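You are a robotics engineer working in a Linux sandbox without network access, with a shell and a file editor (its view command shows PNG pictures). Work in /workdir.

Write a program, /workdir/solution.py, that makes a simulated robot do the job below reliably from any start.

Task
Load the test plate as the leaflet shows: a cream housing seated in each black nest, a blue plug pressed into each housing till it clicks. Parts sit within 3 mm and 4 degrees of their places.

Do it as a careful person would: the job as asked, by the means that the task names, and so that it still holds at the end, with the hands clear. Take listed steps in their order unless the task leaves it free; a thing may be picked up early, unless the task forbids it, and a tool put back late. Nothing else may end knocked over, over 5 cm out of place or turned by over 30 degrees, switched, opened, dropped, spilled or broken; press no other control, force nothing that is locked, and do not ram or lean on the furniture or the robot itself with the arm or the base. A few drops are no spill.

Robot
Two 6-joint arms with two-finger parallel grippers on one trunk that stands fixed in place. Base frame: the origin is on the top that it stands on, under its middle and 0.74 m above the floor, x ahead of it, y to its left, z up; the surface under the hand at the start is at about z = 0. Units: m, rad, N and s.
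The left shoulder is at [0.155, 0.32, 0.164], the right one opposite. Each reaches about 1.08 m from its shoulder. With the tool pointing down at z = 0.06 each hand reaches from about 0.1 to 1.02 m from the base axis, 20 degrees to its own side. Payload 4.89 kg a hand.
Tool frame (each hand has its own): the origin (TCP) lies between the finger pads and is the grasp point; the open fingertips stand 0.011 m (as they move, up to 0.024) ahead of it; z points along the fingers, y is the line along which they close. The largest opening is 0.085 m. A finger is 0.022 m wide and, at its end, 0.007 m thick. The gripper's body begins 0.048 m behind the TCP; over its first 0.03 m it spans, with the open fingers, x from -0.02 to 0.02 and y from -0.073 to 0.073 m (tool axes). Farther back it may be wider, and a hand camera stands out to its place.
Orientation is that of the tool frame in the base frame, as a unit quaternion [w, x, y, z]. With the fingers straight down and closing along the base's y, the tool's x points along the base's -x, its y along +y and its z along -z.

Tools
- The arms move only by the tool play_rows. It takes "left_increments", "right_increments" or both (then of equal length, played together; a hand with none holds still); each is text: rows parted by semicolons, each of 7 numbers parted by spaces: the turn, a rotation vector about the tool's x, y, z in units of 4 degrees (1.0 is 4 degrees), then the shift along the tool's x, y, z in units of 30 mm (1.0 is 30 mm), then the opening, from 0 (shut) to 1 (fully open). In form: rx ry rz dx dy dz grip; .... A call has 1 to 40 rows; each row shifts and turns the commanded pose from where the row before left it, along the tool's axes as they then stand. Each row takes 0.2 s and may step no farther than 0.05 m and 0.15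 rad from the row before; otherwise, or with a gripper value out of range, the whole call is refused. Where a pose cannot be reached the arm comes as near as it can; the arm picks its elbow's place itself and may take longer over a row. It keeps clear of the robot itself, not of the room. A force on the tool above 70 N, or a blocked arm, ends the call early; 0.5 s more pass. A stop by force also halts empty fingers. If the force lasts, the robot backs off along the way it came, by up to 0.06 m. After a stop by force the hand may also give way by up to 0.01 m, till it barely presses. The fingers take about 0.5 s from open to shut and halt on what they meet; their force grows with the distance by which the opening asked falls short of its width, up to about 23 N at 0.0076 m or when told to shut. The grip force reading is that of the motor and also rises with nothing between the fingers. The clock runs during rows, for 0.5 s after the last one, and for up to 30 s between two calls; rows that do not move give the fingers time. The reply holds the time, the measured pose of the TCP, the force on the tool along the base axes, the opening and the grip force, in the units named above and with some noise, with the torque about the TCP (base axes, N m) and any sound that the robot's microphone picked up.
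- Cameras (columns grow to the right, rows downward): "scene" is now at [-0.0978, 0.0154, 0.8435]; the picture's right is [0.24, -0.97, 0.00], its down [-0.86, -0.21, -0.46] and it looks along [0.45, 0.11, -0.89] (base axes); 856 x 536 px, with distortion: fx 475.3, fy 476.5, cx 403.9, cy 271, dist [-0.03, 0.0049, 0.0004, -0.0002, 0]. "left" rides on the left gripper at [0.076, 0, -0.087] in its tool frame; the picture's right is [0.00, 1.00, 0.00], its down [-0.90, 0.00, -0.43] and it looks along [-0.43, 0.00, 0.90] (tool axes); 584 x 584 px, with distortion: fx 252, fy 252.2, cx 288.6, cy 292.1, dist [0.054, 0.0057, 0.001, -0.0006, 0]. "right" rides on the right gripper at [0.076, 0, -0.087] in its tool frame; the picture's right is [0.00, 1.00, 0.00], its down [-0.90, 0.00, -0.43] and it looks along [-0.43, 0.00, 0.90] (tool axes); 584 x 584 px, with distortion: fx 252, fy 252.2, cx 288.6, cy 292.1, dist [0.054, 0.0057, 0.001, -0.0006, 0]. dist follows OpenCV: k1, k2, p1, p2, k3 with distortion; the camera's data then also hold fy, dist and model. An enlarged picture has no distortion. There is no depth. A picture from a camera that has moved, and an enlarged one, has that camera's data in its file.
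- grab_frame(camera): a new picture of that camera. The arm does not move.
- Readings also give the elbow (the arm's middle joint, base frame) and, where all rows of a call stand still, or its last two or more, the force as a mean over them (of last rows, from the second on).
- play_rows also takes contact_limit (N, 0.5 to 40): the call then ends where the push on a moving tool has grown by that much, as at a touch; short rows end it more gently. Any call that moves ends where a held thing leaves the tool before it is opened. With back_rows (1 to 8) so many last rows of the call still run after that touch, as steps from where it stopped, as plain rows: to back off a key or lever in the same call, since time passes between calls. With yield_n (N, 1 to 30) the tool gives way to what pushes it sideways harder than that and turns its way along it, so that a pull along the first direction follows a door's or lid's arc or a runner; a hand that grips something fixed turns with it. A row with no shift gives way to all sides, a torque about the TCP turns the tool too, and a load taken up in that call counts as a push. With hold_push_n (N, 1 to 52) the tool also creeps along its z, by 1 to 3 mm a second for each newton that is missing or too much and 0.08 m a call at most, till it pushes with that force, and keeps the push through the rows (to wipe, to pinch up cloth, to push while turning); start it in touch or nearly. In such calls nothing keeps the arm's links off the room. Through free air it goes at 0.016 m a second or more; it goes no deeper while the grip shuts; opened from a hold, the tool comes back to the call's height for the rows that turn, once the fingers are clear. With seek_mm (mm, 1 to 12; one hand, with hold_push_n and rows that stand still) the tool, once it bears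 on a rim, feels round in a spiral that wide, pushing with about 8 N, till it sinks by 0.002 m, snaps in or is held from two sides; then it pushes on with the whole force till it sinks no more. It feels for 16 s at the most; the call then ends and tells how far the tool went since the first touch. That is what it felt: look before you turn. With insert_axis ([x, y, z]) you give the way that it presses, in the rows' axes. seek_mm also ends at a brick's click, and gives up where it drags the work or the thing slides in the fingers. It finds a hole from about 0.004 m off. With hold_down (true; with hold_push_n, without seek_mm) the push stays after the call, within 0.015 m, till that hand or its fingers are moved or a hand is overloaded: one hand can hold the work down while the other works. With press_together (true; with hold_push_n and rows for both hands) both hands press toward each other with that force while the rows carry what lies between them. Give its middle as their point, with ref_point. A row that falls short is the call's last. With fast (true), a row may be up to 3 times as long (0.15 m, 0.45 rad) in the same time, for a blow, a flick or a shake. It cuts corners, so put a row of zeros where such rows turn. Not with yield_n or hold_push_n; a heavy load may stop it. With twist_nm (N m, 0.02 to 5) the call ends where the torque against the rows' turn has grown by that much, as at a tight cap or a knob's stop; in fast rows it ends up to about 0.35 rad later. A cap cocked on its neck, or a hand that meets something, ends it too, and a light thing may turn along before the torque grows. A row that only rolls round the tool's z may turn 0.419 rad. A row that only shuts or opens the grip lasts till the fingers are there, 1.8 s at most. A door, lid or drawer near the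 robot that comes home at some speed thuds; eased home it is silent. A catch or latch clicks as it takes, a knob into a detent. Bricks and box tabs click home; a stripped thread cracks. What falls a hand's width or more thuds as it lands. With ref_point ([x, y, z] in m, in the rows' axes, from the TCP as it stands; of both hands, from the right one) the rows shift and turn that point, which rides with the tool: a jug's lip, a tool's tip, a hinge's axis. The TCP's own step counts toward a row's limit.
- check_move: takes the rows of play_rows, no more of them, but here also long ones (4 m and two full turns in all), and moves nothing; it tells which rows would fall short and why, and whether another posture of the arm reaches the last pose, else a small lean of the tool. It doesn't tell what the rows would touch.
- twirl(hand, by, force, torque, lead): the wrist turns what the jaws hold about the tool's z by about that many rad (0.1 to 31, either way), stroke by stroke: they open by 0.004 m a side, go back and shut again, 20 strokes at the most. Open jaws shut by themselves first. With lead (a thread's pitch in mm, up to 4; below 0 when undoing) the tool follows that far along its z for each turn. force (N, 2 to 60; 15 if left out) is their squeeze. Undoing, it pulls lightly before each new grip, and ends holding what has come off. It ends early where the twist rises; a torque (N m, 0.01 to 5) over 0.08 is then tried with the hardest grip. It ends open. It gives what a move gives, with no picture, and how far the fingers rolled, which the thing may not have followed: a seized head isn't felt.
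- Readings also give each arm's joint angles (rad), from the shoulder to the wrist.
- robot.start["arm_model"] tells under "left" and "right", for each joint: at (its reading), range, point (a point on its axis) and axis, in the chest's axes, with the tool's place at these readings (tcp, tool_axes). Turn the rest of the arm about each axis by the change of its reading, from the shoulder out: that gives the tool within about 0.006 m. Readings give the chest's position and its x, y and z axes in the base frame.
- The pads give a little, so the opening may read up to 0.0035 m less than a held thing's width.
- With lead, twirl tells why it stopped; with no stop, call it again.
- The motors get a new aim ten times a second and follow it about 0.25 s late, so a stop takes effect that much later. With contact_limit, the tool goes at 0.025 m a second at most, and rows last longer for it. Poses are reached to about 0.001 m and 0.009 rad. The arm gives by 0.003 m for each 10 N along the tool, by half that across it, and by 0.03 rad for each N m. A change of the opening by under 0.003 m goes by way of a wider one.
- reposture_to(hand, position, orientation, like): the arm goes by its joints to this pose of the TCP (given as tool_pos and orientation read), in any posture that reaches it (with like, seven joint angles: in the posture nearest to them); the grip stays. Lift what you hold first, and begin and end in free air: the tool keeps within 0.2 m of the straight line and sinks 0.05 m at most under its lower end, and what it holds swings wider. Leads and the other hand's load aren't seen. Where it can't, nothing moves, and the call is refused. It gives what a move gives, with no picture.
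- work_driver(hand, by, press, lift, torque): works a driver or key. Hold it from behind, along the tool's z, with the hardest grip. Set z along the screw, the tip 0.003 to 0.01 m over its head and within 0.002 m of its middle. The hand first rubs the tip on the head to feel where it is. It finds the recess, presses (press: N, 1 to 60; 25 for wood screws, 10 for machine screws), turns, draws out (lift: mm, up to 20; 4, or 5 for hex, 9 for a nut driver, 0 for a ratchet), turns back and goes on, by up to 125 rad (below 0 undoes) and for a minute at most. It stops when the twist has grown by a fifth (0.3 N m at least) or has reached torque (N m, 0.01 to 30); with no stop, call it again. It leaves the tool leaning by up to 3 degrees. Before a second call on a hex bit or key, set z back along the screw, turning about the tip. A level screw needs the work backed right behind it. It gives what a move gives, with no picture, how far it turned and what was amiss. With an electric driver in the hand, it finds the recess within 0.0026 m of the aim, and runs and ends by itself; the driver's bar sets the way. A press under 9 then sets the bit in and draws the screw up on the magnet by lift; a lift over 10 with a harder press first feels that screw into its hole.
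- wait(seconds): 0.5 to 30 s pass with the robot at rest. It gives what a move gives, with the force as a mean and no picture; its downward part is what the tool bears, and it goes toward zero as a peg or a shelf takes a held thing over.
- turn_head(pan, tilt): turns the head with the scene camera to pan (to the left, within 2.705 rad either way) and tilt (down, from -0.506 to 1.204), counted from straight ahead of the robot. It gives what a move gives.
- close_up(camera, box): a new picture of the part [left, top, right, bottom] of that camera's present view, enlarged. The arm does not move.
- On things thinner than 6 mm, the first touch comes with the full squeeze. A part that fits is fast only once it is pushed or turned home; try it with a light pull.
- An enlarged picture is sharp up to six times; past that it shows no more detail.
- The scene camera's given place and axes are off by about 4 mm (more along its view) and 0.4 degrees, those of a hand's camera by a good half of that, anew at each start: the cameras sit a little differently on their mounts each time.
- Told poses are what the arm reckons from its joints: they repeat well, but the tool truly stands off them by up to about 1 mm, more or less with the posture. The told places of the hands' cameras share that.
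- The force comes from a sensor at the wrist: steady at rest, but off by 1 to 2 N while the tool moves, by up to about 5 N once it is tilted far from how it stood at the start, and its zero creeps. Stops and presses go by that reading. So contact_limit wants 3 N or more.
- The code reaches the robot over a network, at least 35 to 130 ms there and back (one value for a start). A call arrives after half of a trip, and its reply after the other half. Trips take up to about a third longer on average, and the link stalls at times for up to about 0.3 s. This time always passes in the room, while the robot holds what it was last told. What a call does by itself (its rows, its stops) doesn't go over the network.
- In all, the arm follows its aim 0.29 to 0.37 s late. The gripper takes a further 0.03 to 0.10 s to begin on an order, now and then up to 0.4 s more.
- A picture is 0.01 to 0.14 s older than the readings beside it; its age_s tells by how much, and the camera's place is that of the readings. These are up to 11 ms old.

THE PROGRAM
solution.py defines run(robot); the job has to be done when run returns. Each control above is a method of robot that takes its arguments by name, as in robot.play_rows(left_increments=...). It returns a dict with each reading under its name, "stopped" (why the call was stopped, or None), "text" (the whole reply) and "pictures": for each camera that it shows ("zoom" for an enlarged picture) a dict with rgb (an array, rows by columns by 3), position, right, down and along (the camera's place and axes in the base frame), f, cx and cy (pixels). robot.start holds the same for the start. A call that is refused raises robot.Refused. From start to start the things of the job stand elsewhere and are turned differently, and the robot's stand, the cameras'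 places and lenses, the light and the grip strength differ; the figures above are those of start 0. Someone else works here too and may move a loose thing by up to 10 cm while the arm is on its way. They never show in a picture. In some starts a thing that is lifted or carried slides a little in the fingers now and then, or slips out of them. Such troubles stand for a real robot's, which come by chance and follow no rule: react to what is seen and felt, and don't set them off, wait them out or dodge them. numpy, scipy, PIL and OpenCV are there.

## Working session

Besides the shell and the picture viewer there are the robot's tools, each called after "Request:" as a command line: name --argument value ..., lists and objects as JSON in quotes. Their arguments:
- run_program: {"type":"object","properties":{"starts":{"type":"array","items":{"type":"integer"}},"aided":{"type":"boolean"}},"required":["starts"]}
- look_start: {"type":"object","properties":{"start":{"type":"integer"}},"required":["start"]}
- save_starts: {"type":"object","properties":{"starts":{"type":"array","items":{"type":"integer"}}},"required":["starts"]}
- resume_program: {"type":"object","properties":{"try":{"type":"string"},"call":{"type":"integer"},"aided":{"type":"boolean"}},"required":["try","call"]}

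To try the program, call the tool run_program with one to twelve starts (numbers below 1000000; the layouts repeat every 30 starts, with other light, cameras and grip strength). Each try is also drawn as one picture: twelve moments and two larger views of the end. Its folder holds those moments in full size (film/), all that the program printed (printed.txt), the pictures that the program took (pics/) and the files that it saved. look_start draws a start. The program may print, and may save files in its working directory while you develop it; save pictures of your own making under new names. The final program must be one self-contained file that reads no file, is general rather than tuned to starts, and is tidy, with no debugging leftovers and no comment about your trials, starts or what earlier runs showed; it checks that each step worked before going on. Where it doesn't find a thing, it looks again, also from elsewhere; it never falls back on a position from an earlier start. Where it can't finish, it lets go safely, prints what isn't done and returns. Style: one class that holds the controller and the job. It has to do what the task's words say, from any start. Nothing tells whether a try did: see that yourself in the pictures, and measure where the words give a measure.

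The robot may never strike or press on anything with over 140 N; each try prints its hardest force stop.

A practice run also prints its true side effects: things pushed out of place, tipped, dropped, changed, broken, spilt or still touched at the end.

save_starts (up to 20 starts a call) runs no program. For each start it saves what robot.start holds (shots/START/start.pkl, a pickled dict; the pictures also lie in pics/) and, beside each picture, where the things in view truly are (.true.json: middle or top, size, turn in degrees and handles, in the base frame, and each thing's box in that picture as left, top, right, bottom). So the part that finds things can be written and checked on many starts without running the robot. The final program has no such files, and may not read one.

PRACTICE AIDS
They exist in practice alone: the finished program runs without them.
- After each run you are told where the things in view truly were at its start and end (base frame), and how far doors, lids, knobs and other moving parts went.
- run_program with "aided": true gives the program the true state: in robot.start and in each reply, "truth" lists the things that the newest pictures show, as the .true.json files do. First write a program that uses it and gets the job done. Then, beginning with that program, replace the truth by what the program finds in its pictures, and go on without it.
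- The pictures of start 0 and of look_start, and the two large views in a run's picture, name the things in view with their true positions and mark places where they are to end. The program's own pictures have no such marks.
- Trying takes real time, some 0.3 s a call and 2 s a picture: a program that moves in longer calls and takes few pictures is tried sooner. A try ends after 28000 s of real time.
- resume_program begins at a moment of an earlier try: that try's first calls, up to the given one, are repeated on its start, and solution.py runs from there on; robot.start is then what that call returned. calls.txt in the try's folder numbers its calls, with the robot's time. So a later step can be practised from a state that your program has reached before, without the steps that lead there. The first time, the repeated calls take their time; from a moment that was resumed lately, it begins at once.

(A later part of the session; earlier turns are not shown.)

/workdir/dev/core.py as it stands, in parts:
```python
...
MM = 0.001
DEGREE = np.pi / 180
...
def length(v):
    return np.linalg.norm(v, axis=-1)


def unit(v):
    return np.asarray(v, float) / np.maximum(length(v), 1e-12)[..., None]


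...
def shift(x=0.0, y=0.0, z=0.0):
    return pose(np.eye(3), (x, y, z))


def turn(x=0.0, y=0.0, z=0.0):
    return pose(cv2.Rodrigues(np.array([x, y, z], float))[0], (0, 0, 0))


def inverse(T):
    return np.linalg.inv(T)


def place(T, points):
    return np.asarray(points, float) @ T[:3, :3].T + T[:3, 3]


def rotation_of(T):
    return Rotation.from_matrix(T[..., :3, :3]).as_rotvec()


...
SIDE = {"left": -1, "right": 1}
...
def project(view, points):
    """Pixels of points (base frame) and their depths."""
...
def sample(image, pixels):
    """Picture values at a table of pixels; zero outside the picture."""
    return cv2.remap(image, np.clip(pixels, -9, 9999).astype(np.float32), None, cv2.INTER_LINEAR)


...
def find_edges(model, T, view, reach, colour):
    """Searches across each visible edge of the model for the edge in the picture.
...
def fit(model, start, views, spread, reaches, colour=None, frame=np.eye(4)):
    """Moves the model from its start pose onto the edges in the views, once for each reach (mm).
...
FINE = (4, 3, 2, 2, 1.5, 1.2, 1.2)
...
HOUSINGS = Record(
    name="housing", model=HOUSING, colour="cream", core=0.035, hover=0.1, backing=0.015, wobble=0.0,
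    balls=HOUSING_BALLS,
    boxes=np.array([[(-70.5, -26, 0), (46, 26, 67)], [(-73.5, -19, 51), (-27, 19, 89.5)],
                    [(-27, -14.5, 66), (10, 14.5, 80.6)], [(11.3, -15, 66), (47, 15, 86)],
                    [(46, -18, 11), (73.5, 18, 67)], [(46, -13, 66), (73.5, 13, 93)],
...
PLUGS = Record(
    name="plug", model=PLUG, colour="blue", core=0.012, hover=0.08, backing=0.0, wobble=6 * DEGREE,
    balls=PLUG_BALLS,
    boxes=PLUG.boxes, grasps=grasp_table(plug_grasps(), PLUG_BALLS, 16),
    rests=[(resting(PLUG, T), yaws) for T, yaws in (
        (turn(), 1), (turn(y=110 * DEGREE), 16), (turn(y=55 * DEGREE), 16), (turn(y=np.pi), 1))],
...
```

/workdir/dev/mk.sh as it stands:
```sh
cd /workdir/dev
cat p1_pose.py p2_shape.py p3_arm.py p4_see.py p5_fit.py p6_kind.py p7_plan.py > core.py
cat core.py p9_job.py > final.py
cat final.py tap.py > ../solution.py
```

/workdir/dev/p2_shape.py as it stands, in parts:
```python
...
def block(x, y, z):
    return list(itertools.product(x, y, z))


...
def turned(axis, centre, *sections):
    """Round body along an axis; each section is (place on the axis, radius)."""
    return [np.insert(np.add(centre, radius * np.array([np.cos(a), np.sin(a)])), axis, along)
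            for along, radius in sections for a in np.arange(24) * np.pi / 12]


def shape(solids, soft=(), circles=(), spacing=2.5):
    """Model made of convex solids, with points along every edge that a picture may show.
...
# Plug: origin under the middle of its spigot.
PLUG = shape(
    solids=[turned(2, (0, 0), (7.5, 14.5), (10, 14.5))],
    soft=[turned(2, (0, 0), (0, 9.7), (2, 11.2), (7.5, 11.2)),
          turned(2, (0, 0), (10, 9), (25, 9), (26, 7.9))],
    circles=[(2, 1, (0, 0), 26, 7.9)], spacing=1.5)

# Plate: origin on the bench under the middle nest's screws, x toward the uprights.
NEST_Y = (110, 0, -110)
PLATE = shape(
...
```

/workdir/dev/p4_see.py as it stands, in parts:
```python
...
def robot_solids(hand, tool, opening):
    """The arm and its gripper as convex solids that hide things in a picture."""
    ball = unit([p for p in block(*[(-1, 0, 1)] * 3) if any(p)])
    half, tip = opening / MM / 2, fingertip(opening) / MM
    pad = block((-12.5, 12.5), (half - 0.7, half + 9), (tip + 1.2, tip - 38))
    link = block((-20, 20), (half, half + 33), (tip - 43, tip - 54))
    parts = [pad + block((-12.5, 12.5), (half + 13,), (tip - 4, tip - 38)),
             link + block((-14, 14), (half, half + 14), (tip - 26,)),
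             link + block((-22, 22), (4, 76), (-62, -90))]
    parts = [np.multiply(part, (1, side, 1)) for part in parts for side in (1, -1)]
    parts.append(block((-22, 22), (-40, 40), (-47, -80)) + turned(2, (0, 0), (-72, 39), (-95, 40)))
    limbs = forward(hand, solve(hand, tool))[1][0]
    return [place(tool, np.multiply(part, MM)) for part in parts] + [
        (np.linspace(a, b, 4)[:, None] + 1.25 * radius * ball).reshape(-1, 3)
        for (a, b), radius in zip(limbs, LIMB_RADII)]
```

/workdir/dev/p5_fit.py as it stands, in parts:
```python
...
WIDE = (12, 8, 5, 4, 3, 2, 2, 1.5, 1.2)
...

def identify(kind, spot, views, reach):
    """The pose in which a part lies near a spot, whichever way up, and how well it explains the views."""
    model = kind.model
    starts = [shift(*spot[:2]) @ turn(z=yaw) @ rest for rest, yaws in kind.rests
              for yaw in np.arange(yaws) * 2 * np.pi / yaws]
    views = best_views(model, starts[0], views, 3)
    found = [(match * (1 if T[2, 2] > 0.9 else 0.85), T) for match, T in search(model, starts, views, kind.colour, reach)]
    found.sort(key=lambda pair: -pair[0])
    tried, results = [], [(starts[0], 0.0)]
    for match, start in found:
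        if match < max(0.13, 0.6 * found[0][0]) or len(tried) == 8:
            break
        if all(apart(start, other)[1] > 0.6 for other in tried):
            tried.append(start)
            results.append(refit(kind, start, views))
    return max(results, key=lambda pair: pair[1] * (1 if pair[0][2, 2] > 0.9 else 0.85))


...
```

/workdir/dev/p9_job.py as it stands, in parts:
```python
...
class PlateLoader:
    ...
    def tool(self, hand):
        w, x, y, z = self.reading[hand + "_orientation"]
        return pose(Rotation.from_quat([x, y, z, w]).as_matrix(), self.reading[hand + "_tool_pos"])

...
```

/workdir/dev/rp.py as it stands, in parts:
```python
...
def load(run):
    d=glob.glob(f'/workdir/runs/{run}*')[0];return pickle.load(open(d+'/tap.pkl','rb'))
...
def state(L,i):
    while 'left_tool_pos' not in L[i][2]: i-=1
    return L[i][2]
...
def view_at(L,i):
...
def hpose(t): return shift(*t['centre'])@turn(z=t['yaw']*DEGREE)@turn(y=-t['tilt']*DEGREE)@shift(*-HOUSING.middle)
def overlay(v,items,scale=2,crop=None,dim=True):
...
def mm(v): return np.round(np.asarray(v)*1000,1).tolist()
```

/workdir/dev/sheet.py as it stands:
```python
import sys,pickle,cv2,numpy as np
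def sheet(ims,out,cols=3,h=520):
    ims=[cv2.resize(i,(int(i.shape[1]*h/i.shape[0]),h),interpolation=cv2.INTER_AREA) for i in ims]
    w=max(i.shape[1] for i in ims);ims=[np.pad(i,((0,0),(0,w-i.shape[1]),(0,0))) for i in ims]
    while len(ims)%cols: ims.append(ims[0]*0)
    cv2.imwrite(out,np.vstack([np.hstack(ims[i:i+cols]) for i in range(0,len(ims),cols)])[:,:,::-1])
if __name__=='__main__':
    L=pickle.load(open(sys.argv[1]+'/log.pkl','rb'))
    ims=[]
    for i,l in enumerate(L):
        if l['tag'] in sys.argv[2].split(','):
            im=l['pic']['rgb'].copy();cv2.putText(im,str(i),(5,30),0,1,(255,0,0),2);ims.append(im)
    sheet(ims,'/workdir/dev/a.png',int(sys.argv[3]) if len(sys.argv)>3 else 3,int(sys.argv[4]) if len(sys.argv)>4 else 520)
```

View /workdir/dev/a.png

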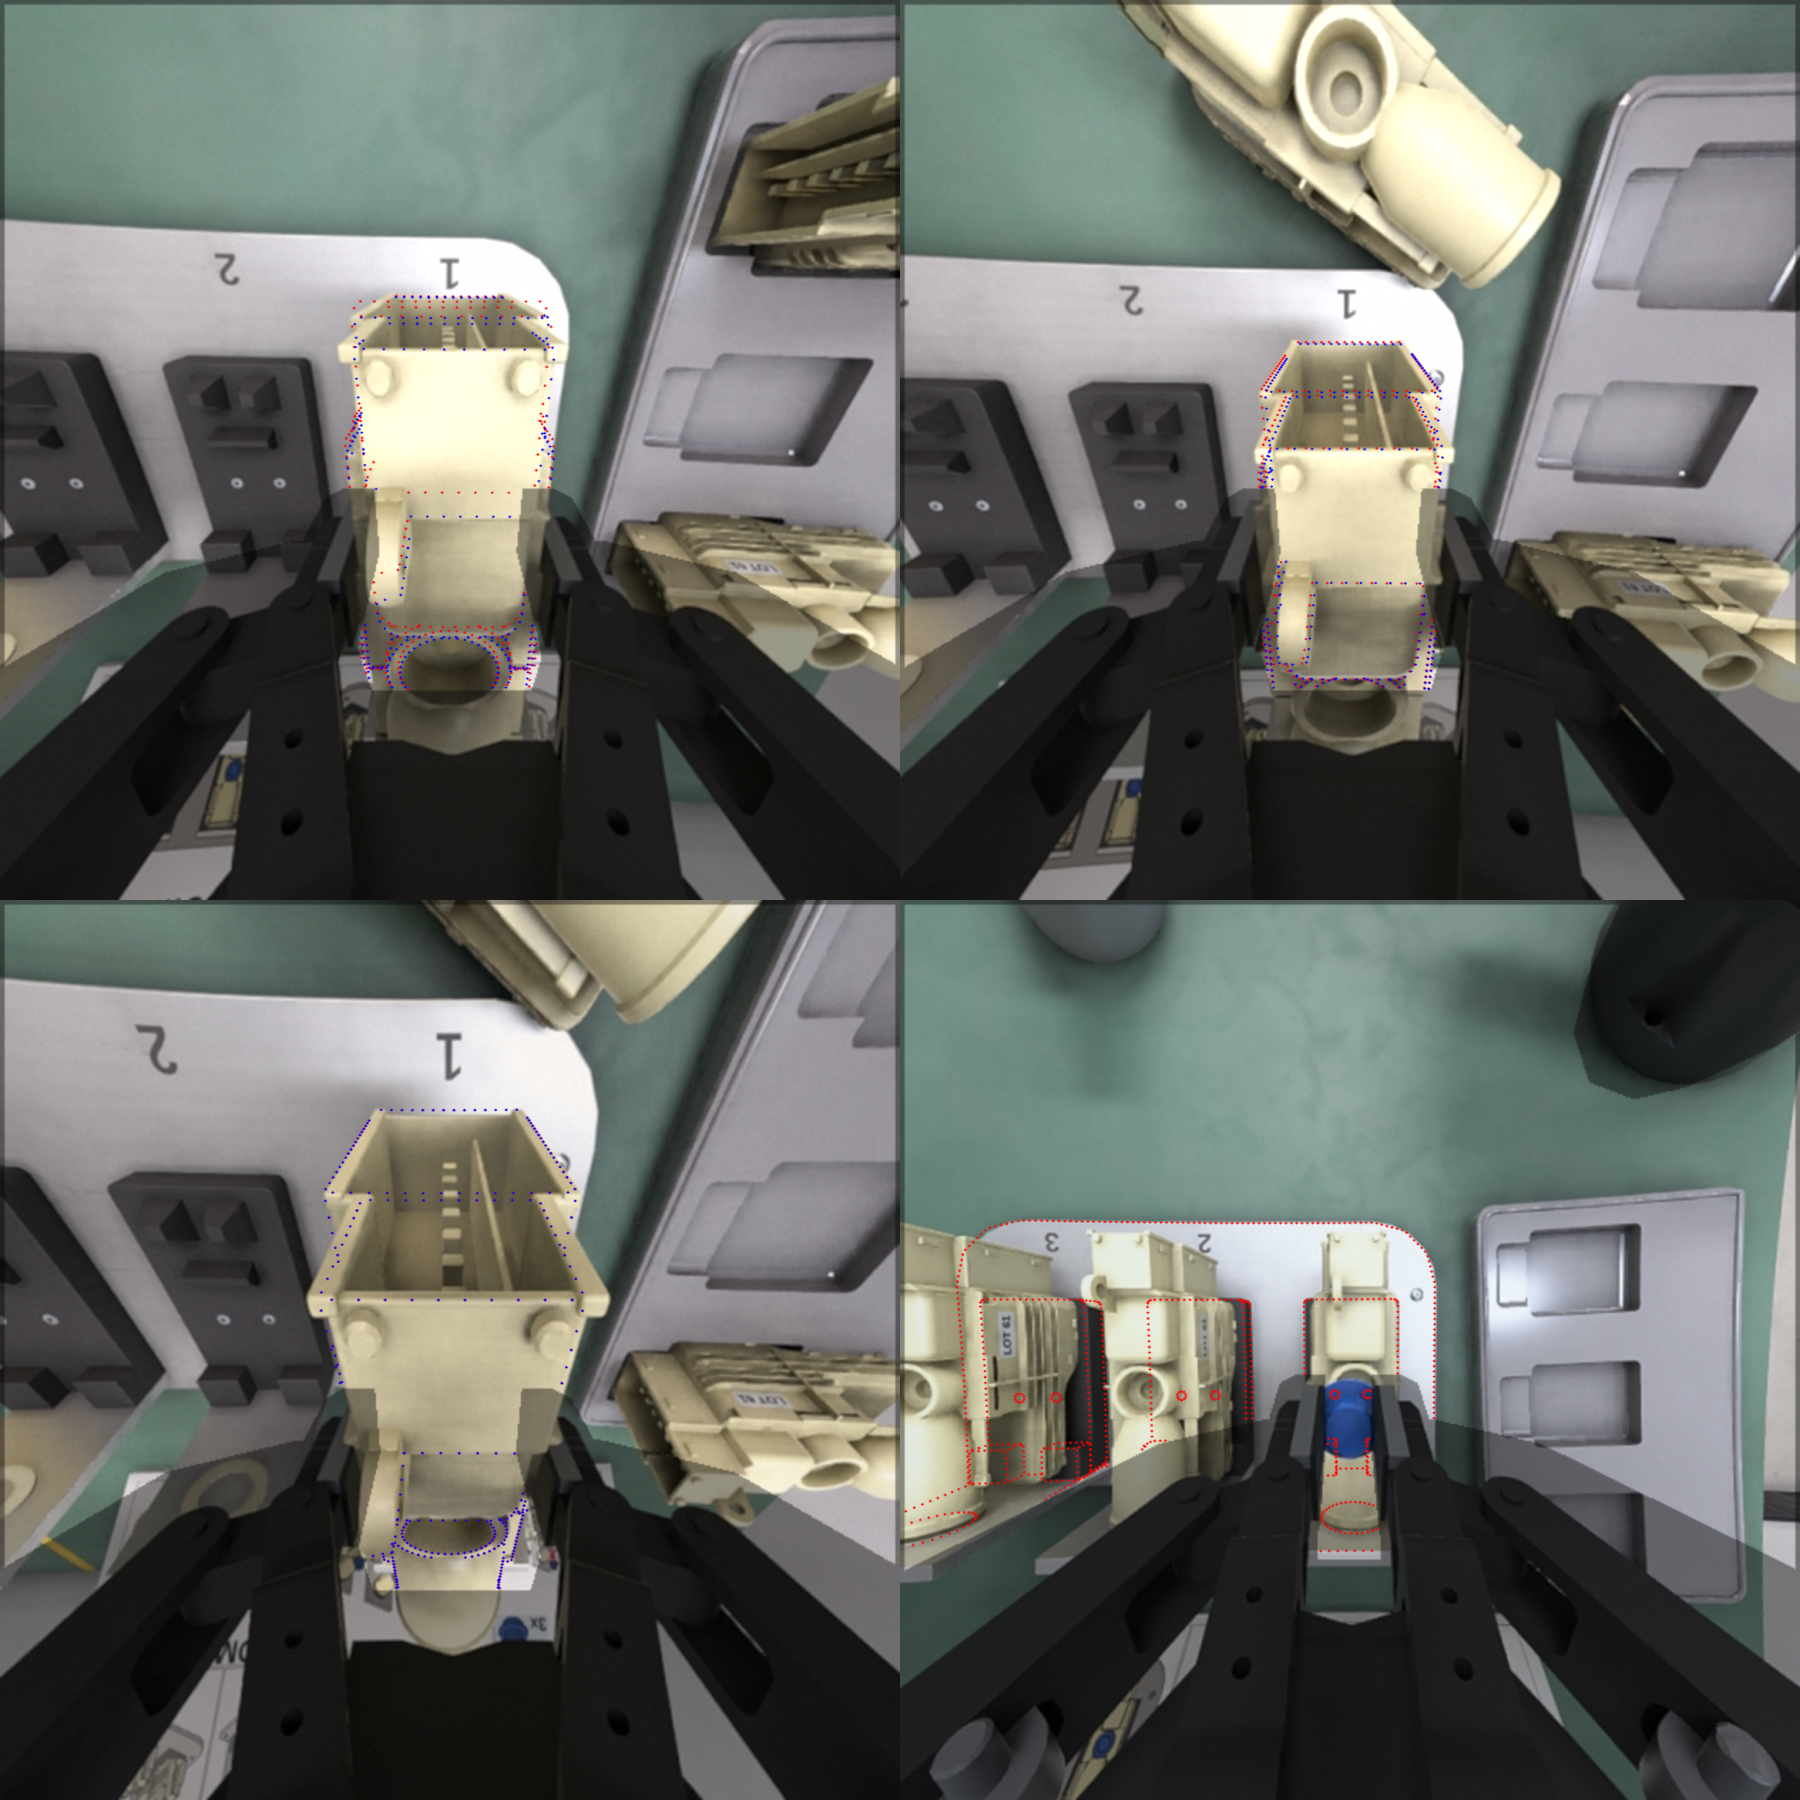

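```bash
cd /workdir/dev; cat > bench.py <<'EOF'
from rp import *
import os
def ppose(t): return shift(*t['centre'])@turn(x=t['tilt']*DEGREE*0)@shift(*-PLUG.middle)
def cases(runs):
    """held views: (run, i, kind, view, true pose)"""
    for run in runs:
        L=load(run)
        for i,(n,a,r) in enumerate(L):
            if n in('grab_frame','close_up') and a['camera'] in SIDE:
                st=state(L,i);h=a['camera']
                if st[h+'_gripper_force']<10: continue
                v=view_at(L,i)
                tr=v.truth or view_at(L,i-1).truth
                c=[t for t in tr if ('hous' in t['name'] or t['name']=='test plug')]
                if not c: continue
                t=min(c,key=lambda t:length(np.array(t['centre'])-v.tool[:3,3]))
                if t['tilt']>4: continue
                if 'hous' in t['name']: yield run,i,HOUSINGS,v,hpose({**t,'tilt':0}),n
                else: yield run,i,PLUGS,v,ppose(t),n
EOF
cat > q2.py <<'EOF'
from bench import *
ims=[]
for run,i,k,v,T0,n in cases(['019_start30','019_start31','019_start33']):
    T,a=fit(k.model,T0,[v],(0.02, 0.2, 0.02, 0.01, 0.002, 0.01),FINE,None,v.tool)
    e=(place(T,k.model.middle)-place(T0,k.model.middle))
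    print(run[-2:],i,k.name,n[:4],mm(e@v.tool[:3,:3]),np.round(rotation_of(T@inverse(T0))@v.tool[:3,:3]/DEGREE,1),round(a,2))
    if k is PLUGS and n=='close_up' and len(ims)<4: ims.append(overlay(v,[(PLUG,T,(255,0,0)),(PLUG,T0,(0,255,0))],2))
sheet(ims,'a.png',4,900)
EOF
python3 q2.py
```

```text
30 25 housing grab [0.2, -1.2, 0.9] [-0.1  0.5  0.2] 0.75
30 41 housing grab [-0.3, -1.1, 1.3] [-0.1  1.  -0.4] 0.76
30 56 housing grab [0.2, 0.1, 0.5] [ 0.  -0.6  0.2] 0.6
30 71 plug grab [-0.9, 0.3, 2.9] [0.  0.7 0. ] 0.63
30 72 plug clos [-0.4, 0.6, 1.8] [0.  0.1 0. ] 0.81
30 85 plug grab [-1.3, 0.0, 3.4] [ 0.   0.6 -0. ] 0.71
30 86 plug clos [-0.6, 0.2, 2.3] [ 0.   0.5 -0. ] 0.81
30 101 plug grab [-2.6, -0.7, 4.0] [-0. -1.  0.] 0.72
30 102 plug clos [-1.9, -0.6, 2.9] [-0.1 -0.2  0. ] 0.85
31 25 housing grab [-1.0, -0.1, 0.4] [ 0.1 -0.8 -0. ] 0.68
31 43 housing grab [-0.1, -0.2, 0.2] [ 0.1 -0.3  0.1] 0.53
31 62 housing grab [0.5, -0.4, -0.3] [-0.   0.6  0.4] 0.62
31 93 housing grab [-0.4, -0.1, -0.3] [-0.1  1.2 -0.1] 0.55
31 109 housing grab [2.6, 0.8, 1.0] [ 0.1  4.4 -0.4] 0.61
31 123 housing grab [1.4, 0.9, 1.5] [ 0.1  2.2 -0.2] 0.76
31 138 plug grab [-0.9, 0.4, 2.5] [ 0.   0.7 -0. ] 0.62
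31 139 plug clos [-0.6, 0.8, 2.0] [0.  0.5 0. ] 0.83
31 152 plug grab [-1.2, 0.3, 3.2] [ 0.   1.3 -0. ] 0.7
31 153 plug clos [-0.5, 0.6, 2.0] [ 0.  1. -0.] 0.82
31 166 plug grab [-1.6, 0.7, 3.1] [ 0.   0.5 -0. ] 0.61
31 167 plug clos [-0.4, 1.1, 0.8] [ 0.1 -0.9 -0. ] 0.81
33 25 housing grab [-0.9, 2.0, 0.1] [0.3 1.4 0.3] 0.76
33 41 housing grab [0.2, 0.1, 1.0] [ 0.   0.1 -0. ] 0.65
33 55 housing grab [-0.1, 0.9, 0.6] [ 0.2 -2.5  0.1] 0.62
33 70 plug grab [-1.0, 0.1, 2.1] [-0.   1.3 -0. ] 0.7
33 71 plug clos [-0.2, 0.3, 0.3] [-0.   0.5 -0. ] 0.91
33 92 plug grab [-1.7, 1.2, 2.9] [0.1 0.5 0. ] 0.69
33 105 plug grab [-1.1, 0.5, 2.5] [0.  0.4 0. ] 0.71
33 140 plug grab [-0.7, 1.1, 2.1] [ 0.  -0.1 -0. ] 0.82
33 153 plug grab [-1.3, 1.3, 2.4] [0.1 0.3 0. ] 0.8
33 166 plug grab [-0.3, 0.8, 2.2] [-0.1  1.   0. ] 0.76
33 179 plug grab [0.2, 0.6, 1.1] [ 0.   1.6 -0. ] 0.72
33 192 plug grab [0.5, 0.2, 0.6] [ 0.   0.4 -0. ] 0.63
```

View /workdir/dev/a.png

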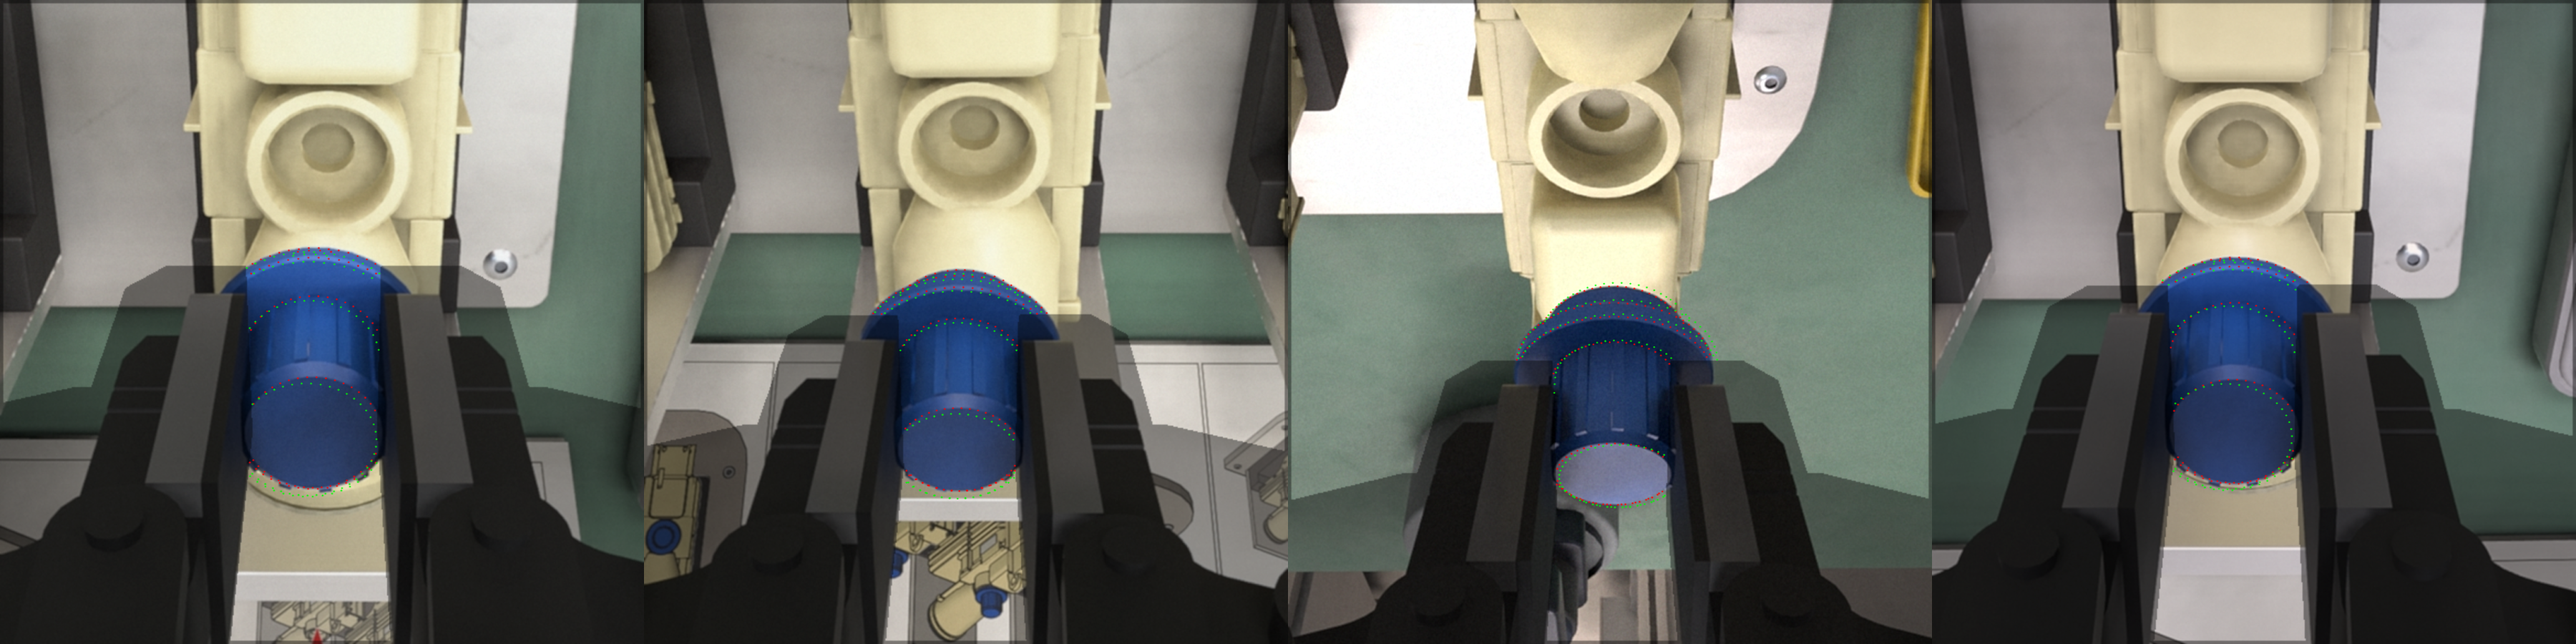

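```bash
cd /workdir/dev; cat > q2.py <<'EOF'
from bench import *
from scipy.optimize import minimize
C=[c for c in cases(['019_start30','019_start31','019_start33']) if c[2] is PLUGS and c[5]=='close_up']
ims=[]
for run,i,k,v,T0,n in C[1:3]+C[-1:]:
    T,a=fit(k.model,T0,[v],(0.02, 0.2, 0.02, 0.01, 0.002, 0.01),FINE,None,v.tool)
    v.rgb=np.uint8(255*(v.rgb/255.)**.5)
    ims.append(overlay(v,[(PLUG,T,(255,0,0))],4,place(T,PLUG.points),False))
sheet(ims,'a.png',3,900)
EOF
python3 q2.py
```

```text
(no output)
```

View /workdir/dev/a.png

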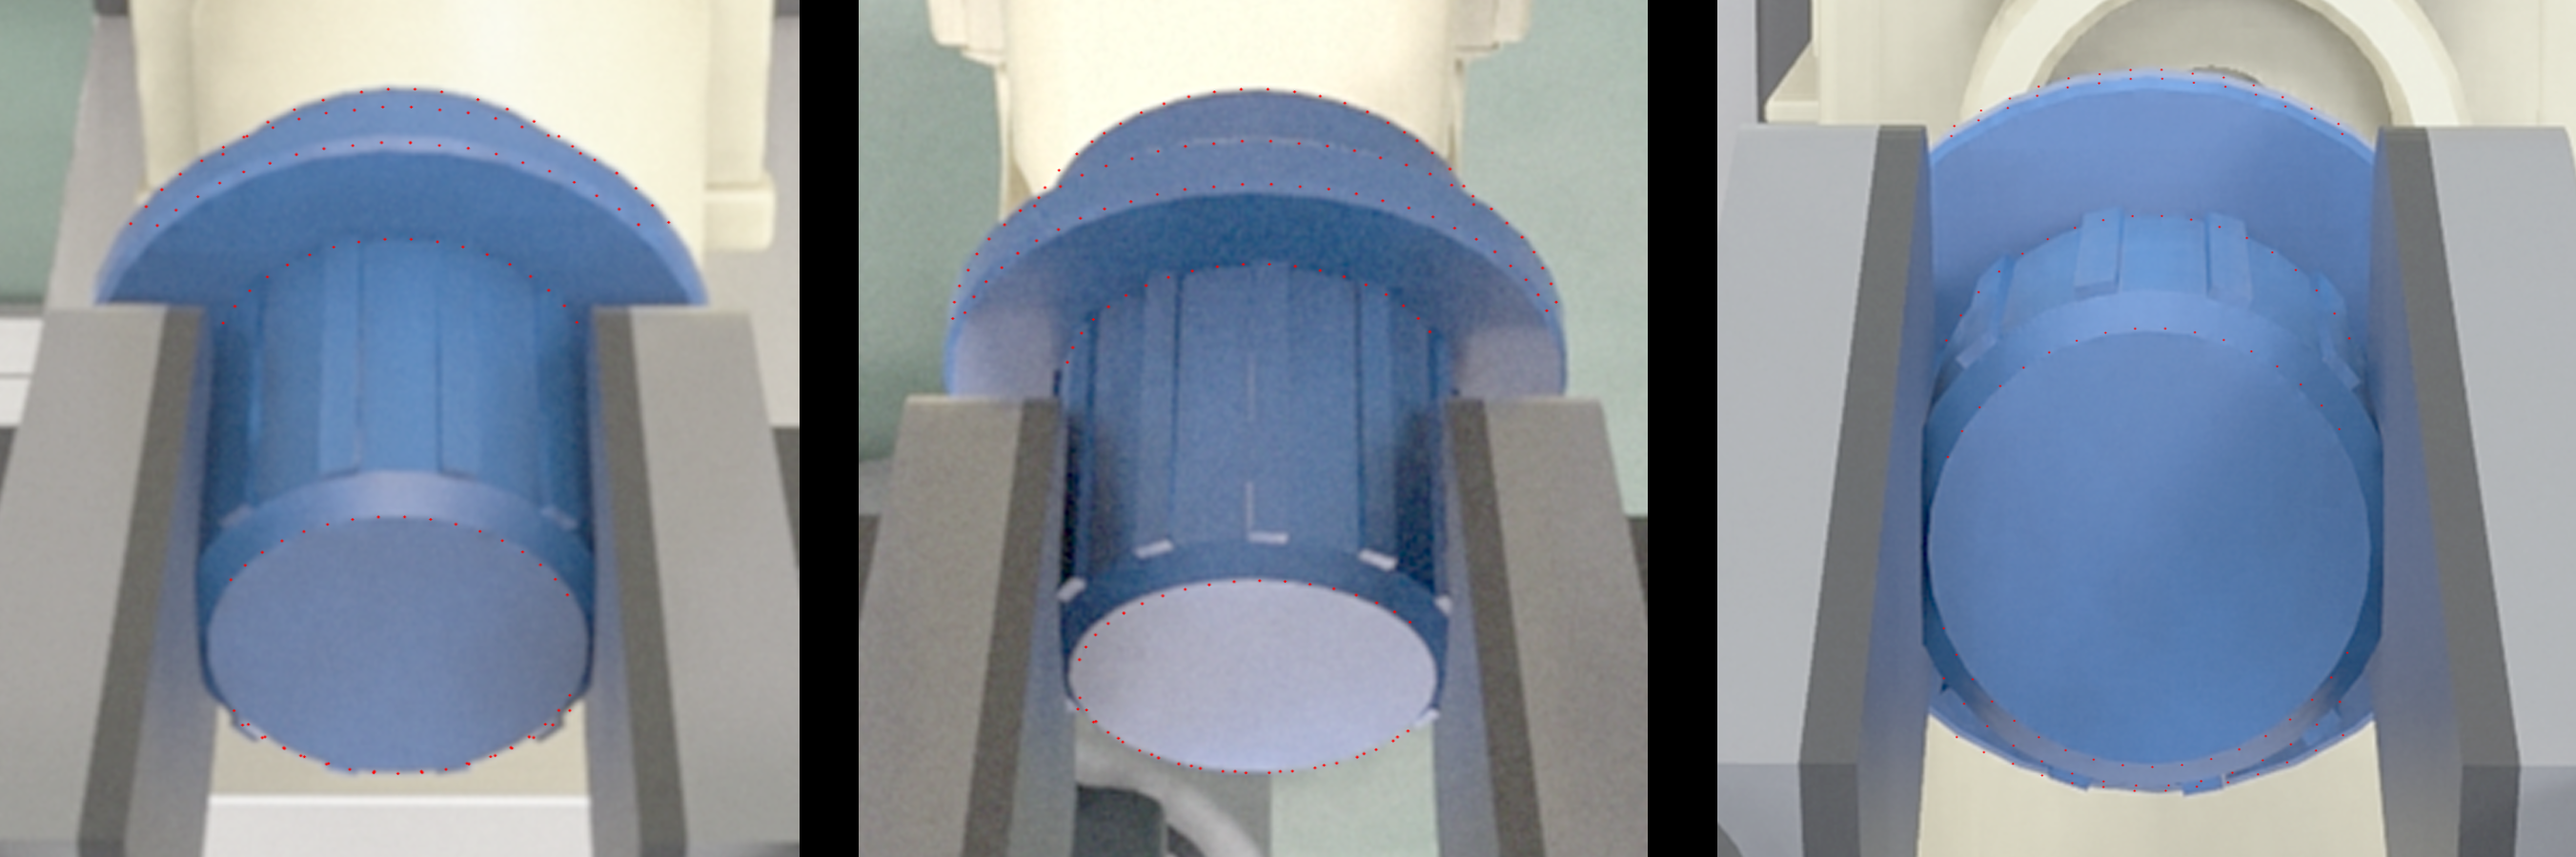

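```bash
cd /workdir/dev; python3 - <<'EOF'
s=open('p4_see.py').read()
old=s[s.index('    pad = block((-12.5'):s.index('    parts = [np.multiply(part, (1, side')]
new='''    pad = block((-11.5, 11.5), (half - 0.3, half + 8), (tip - 1, tip - 38)) + block((-8, 8), (half, half + 8), (tip + 1.5,))
    link = block((-20, 20), (half, half + 33), (tip - 43, tip - 54))
    parts = [pad + block((-8, 8), (half + 15,), (tip - 12, tip - 38)),
             link + block((-14, 14), (half + 3, half + 16), (tip - 32,)),
             link + block((-22, 22), (4, 76), (-62, -90))]
'''
s=s.replace(old,new)
open('p4_see.py','w').write(s)
EOF
sh mk.sh; cat > q2.py <<'EOF'
from bench import *
C=[c for c in cases(['019_start30','019_start31','019_start33']) if c[2] is PLUGS]
def model(p):
    ft,fz,fb,kr,kz,tr,sr,sb,sz=p
    return shape(solids=[],soft=[turned(2,(0,0),(fb,14.5),(fz,14.5),(10,ft)),turned(2,(0,0),(0,sb),(sz,sr),(fb,sr)),turned(2,(0,0),(10,kr),(kz,kr),(26,tr))],
      circles=[(2,1,(0,0),26,tr),(2,1,(0,0),10,ft)],spacing=1.0)
def score(p,show=False):
    M=model(p);o=[];E=[]
    for run,i,k,v,T0,n in C:
        if n!='close_up' and not show: continue
        T,a=fit(M,T0,[v],(0.02, 0.2, 0.02, 0.01, 0.002, 0.01),(2,1.2,.8,.5,.4),None,v.tool)
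        _,_,off,cl,_=find_edges(M,T,v,.0005,None)
        o.append(np.mean(np.minimum(2*cl,1)*np.exp(-(off/.00015)**2)));e=(place(T,M.middle)-place(T0,M.middle))@v.tool[:3,:3];E.append(e)
        if show: print(run[-2:],i,n[:4],mm(e),round(a,2),round(o[-1],2))
    return np.mean(o),mm(np.mean(E,0))
p=np.array([14,9.5,7.5,8.9,24.8,8,11.2,9.7,2]);best=score(p)[0]
for step in (.3,.15):
  for k in range(len(p)):
    for s in (step,-step):
        while True:
            q=p.copy();q[k]+=s;r=score(q)[0]
            if r>best+.002:p,best=q,r
            else:break
  print(p,score(p))
score(p,True)
ims=[overlay(c[3],[],1) for c in C[1:6:2]]+[overlay(C[0][3],[],1)]
sheet(ims,'a.png',4,560)
EOF
time python3 q2.py
```

```text
[14.   8.6  7.5  8.9 25.1  8.  10.9  9.7  2. ] (np.float64(0.6603598758806005), [-0.5, 0.5, 1.6])
[14.    8.6   7.5   8.9  25.1   8.   10.9   9.55  2.  ] (np.float64(0.6627163209746918), [-0.5, 0.5, 1.6])
30 71 grab [-1.5, 0.3, 3.7] 0.63 0.36
30 72 clos [-0.4, 0.7, 1.9] 0.92 0.77
30 85 grab [-1.2, 0.0, 3.4] 0.7 0.42
30 86 clos [-0.6, 0.2, 2.5] 0.91 0.68
30 101 grab [-2.5, -0.7, 3.9] 0.74 0.42
30 102 clos [-1.6, -0.6, 2.7] 0.92 0.57
31 138 grab [-1.3, 0.4, 3.0] 0.6 0.35
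31 139 clos [-0.6, 0.8, 2.0] 0.92 0.74
31 152 grab [-1.5, 0.3, 3.5] 0.62 0.32
31 153 clos [-0.5, 0.6, 2.0] 0.92 0.72
31 166 grab [-2.0, 0.9, 3.5] 0.62 0.33
31 167 clos [-0.2, 1.1, 0.6] 0.9 0.6
33 70 grab [1.0, 0.2, -0.7] 0.72 0.4
33 71 clos [0.4, 0.4, -0.6] 0.87 0.56
33 92 grab [-1.6, 1.3, 2.9] 0.72 0.34
33 105 grab [-1.5, 0.4, 3.1] 0.79 0.43
33 140 grab [-0.6, 1.2, 2.0] 0.84 0.48
33 153 grab [-1.3, 1.3, 2.4] 0.77 0.42
33 166 grab [-0.0, 0.8, 1.5] 0.79 0.4
33 179 grab [-0.4, 0.8, 1.8] 0.76 0.39
33 192 grab [0.4, 0.1, 0.2] 0.68 0.31
real	0m12.540s
user	0m12.203s
sys	0m0.531s
```

View /workdir/dev/a.png

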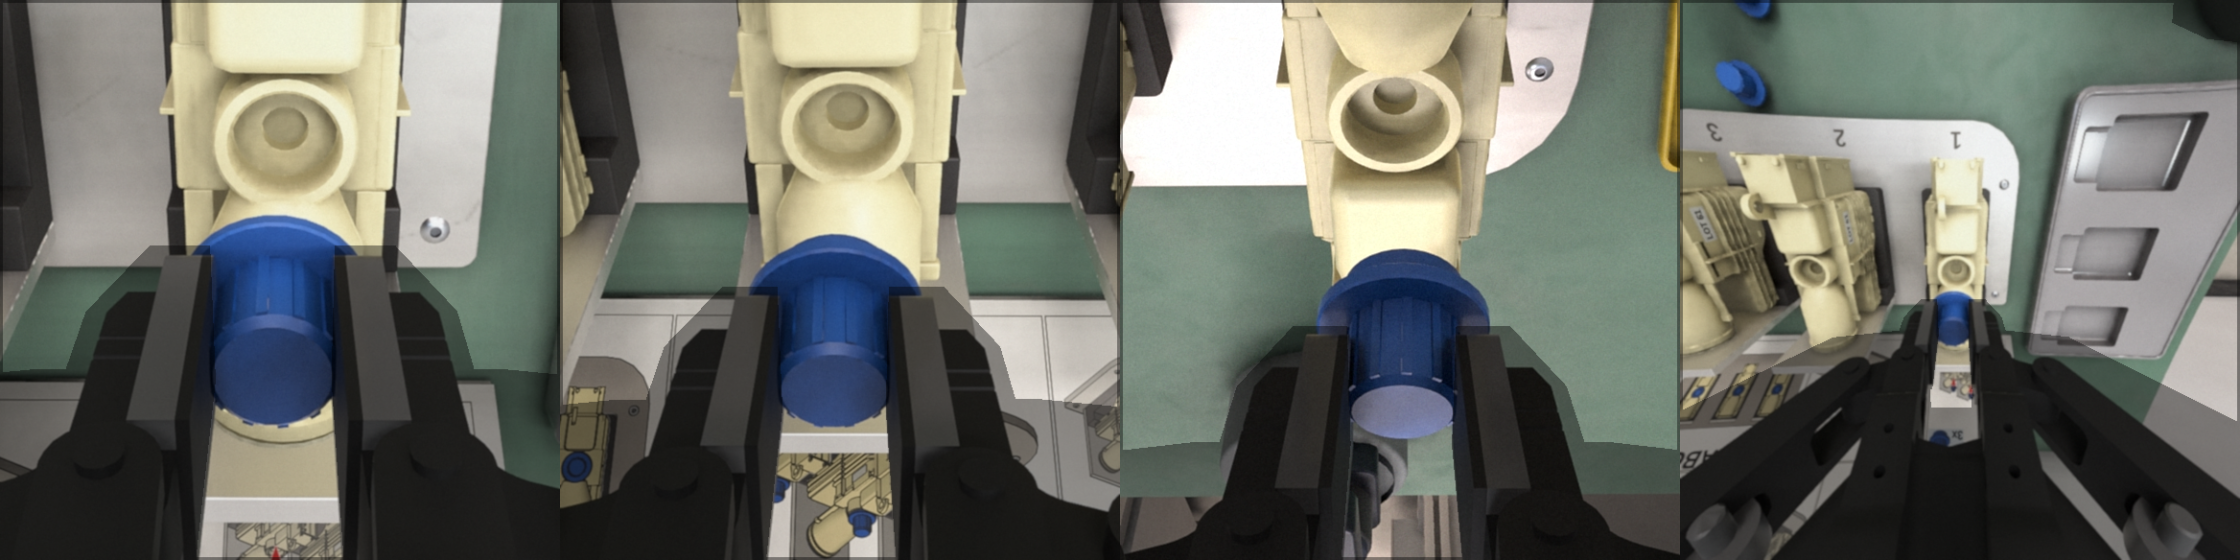

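```bash
cd /workdir/dev; python3 - <<'EOF'
s=open('p2_shape.py').read()
old=s[s.index('PLUG = shape('):s.index('# Plate: origin')]
new='''PLUG = shape(
    solids=[],
    soft=[turned(2, (0, 0), (7.5, 14.35), (8.8, 14.35), (10, 13.8)),
          turned(2, (0, 0), (0, 9.6), (2, 10.9), (7.5, 10.9)),
          turned(2, (0, 0), (10, 8.8), (25, 8.8), (26, 7.9))],
    circles=[(2, 1, (0, 0), 26, 7.9), (2, 1, (0, 0), 10, 13.8)], spacing=1.5)

'''
s=s.replace(old,new)
open('p2_shape.py','w').write(s)
s=open('p5_fit.py').read()
s=s.replace('''def identify(''','''def polish(model, T, views, spread, frame):
    """Tries the fit from poses round T that look much the same, as long as one agrees better."""
    best = fit(model, T, views, spread, FINE, None, frame)
    for _ in range(3):
        T, agreement = best
        middle = place(T, model.middle)
        ray, pitch = unit(middle - views[0].eye), frame[:3, 1]
        starts = [shift(*middle + along * ray + aside * np.cross(ray, pitch)) @ turn(*tip * pitch) @ shift(*-middle) @ T
                  for along, aside, tip in [*block((-5 * MM, 0, 5 * MM), (0,), (-0.1, 0, 0.1)), *block((0,), (-4 * MM, 4 * MM), (0,))]]
        best = max([best, *(fit(model, start, views, spread, FINE, None, frame) for start in starts)], key=lambda pair: pair[1])
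        if best[1] < agreement + 0.02:
            break
    return best


def identify(''')
open('p5_fit.py','w').write(s)
EOF
sh mk.sh; cat > q2.py <<'EOF'
from bench import *
import time
C=list(cases(['019_start30','019_start31','019_start33']))
rng=np.random.default_rng(0);SP=(0.02, 0.2, 0.02, 0.01, 0.002, 0.01)
for run,i,k,v,T0,n in C:
    if k is PLUGS and n!='close_up': continue
    o=[];t=time.time()
    for rep in range(4):
        P=v.tool@shift(rng.uniform(-.009,.009),0,rng.uniform(-.009,.009))@turn(y=rng.uniform(-.15,.15))@inverse(v.tool)@T0
        A,a=fit(k.model,P,[v],SP,WIDE,k.colour,v.tool)
        B,b=max((polish(k.model,S,[v],SP,v.tool) for S in (A,P)),key=lambda p:p[1])
        er=lambda T:length(T[:3,3]-T0[:3,3])*1000
        o.append(f'{er(A):4.1f}/{a:.2f} {er(B):4.1f}/{b:.2f}')
    print(run[-2:],i,k.name[0],' | '.join(o),round((time.time()-t)/4,1))
EOF
time python3 q2.py
```

```text
30 25 h  2.4/0.68  1.5/0.75 |  2.1/0.70  1.5/0.75 |  1.5/0.74  1.5/0.75 |  2.5/0.48  1.5/0.75 1.5
30 41 h  4.8/0.60  1.8/0.76 |  1.7/0.75  1.8/0.76 |  1.8/0.72  1.8/0.76 |  1.7/0.75  1.8/0.76 1.3
30 56 h  0.4/0.60  0.7/0.60 |  3.6/0.47  0.6/0.61 |  5.0/0.53  0.4/0.61 |  4.3/0.53  0.6/0.61 1.3
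30 72 p  1.7/0.86  1.4/0.89 |  1.3/0.88  1.3/0.89 |  1.1/0.88  1.4/0.89 |  1.2/0.86  1.3/0.89 0.4
30 86 p  2.1/0.88  1.6/0.89 |  3.3/0.74  1.7/0.89 |  1.1/0.88  1.5/0.89 |  1.0/0.79  1.7/0.89 0.4
30 102 p  2.9/0.89  3.3/0.90 |  2.5/0.88  3.2/0.89 |  3.7/0.88  3.3/0.90 |  3.0/0.88  3.3/0.90 0.3
31 25 h  1.4/0.49  1.7/0.68 |  1.7/0.67  1.7/0.68 |  2.5/0.55  1.7/0.68 |  1.7/0.67  1.7/0.68 1.2
31 43 h  0.5/0.52  4.9/0.57 | 12.9/0.42  5.1/0.58 |  9.6/0.45  6.1/0.57 | 23.3/0.36 21.4/0.45 1.4
31 62 h  5.8/0.55  1.3/0.63 |  4.7/0.40  1.2/0.64 |  2.5/0.31  1.2/0.63 |  4.5/0.47  1.2/0.63 1.8
31 93 h  2.0/0.42  0.9/0.55 |  0.8/0.55  1.0/0.56 |  1.0/0.55  0.9/0.55 |  0.8/0.55  1.0/0.56 1.4
31 109 h  7.1/0.60  2.0/0.76 |  7.1/0.48  2.0/0.76 |  3.4/0.52  2.0/0.76 |  2.0/0.74  2.0/0.76 1.4
31 123 h  3.7/0.74  3.7/0.75 |  3.7/0.75  3.3/0.75 |  4.1/0.74  3.4/0.75 |  3.5/0.75  3.4/0.75 1.1
31 139 p  1.7/0.78  1.2/0.90 |  1.3/0.89  1.4/0.90 |  1.5/0.80  1.2/0.90 |  1.2/0.89  1.4/0.90 0.4
31 153 p  1.6/0.85  1.7/0.89 |  1.4/0.88  1.4/0.89 |  1.8/0.88  1.5/0.89 |  1.4/0.88  1.4/0.89 0.4
31 167 p  1.7/0.88  2.0/0.89 |  3.3/0.81  2.5/0.89 |  2.1/0.88  2.4/0.89 |  2.1/0.88  2.1/0.88 0.5
33 25 h  9.6/0.45  1.5/0.77 |  1.7/0.75  1.6/0.77 |  1.7/0.75  1.6/0.77 |  1.8/0.75  1.6/0.77 1.4
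33 41 h  3.0/0.45  1.1/0.65 |  4.9/0.51  1.1/0.65 |  3.4/0.49  1.1/0.65 |  1.2/0.64  1.2/0.65 1.5
33 55 h  1.7/0.47  2.4/0.65 |  1.7/0.48  2.4/0.64 |  2.6/0.63  2.5/0.64 |  8.3/0.51  2.4/0.64 1.3
33 71 p  6.2/0.82  3.7/0.85 |  1.8/0.77  6.0/0.85 |  5.7/0.83  3.6/0.85 |  4.5/0.84  3.5/0.85 0.4
real	1m23.698s
user	1m23.209s
sys	0m0.632s
```

```bash
cd /workdir/dev; cat > q2.py <<'EOF'
from bench import *
C=[c for c in cases(['019_start31']) if c[1] in (25,43,62,93)]
SP=(0.02, 0.2, 0.02, 0.01, 0.002, 0.01);ims=[]
def rect(v,T,f):
    g=np.dstack(np.meshgrid(np.arange(0,1,1/600),np.arange(0,1,1/600)));P=f(g[...,0],g[...,1])*MM
    im=sample(v.rgb,project(v,place(T,P.reshape(-1,3)))[0].reshape(600,600,2));im=np.uint8(255*(im/255.)**2)
    for k in range(0,600,50): im[k,::6]=(255,0,0);im[::6,k]=(255,0,0)
    return im
for run,i,k,v,T0,n in C:
    T,a=fit(k.model,T0,[v],SP,FINE,None,v.tool)
    ims.append(rect(v,T,lambda a,b:np.dstack([85-60*b,-30+60*a,92.3+0*a])))
for run,i,k,v,T0,n in C:
    T,a=fit(k.model,T0,[v],SP,FINE,None,v.tool)
    ims.append(rect(v,T,lambda a,b:np.dstack([73.5+0*a,-60+120*a,0+120*b])))
sheet(ims,'a.png',4,600)
EOF
time python3 q2.py
```

```text
real	0m3.452s
user	0m4.203s
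sys	0m0.281s
```

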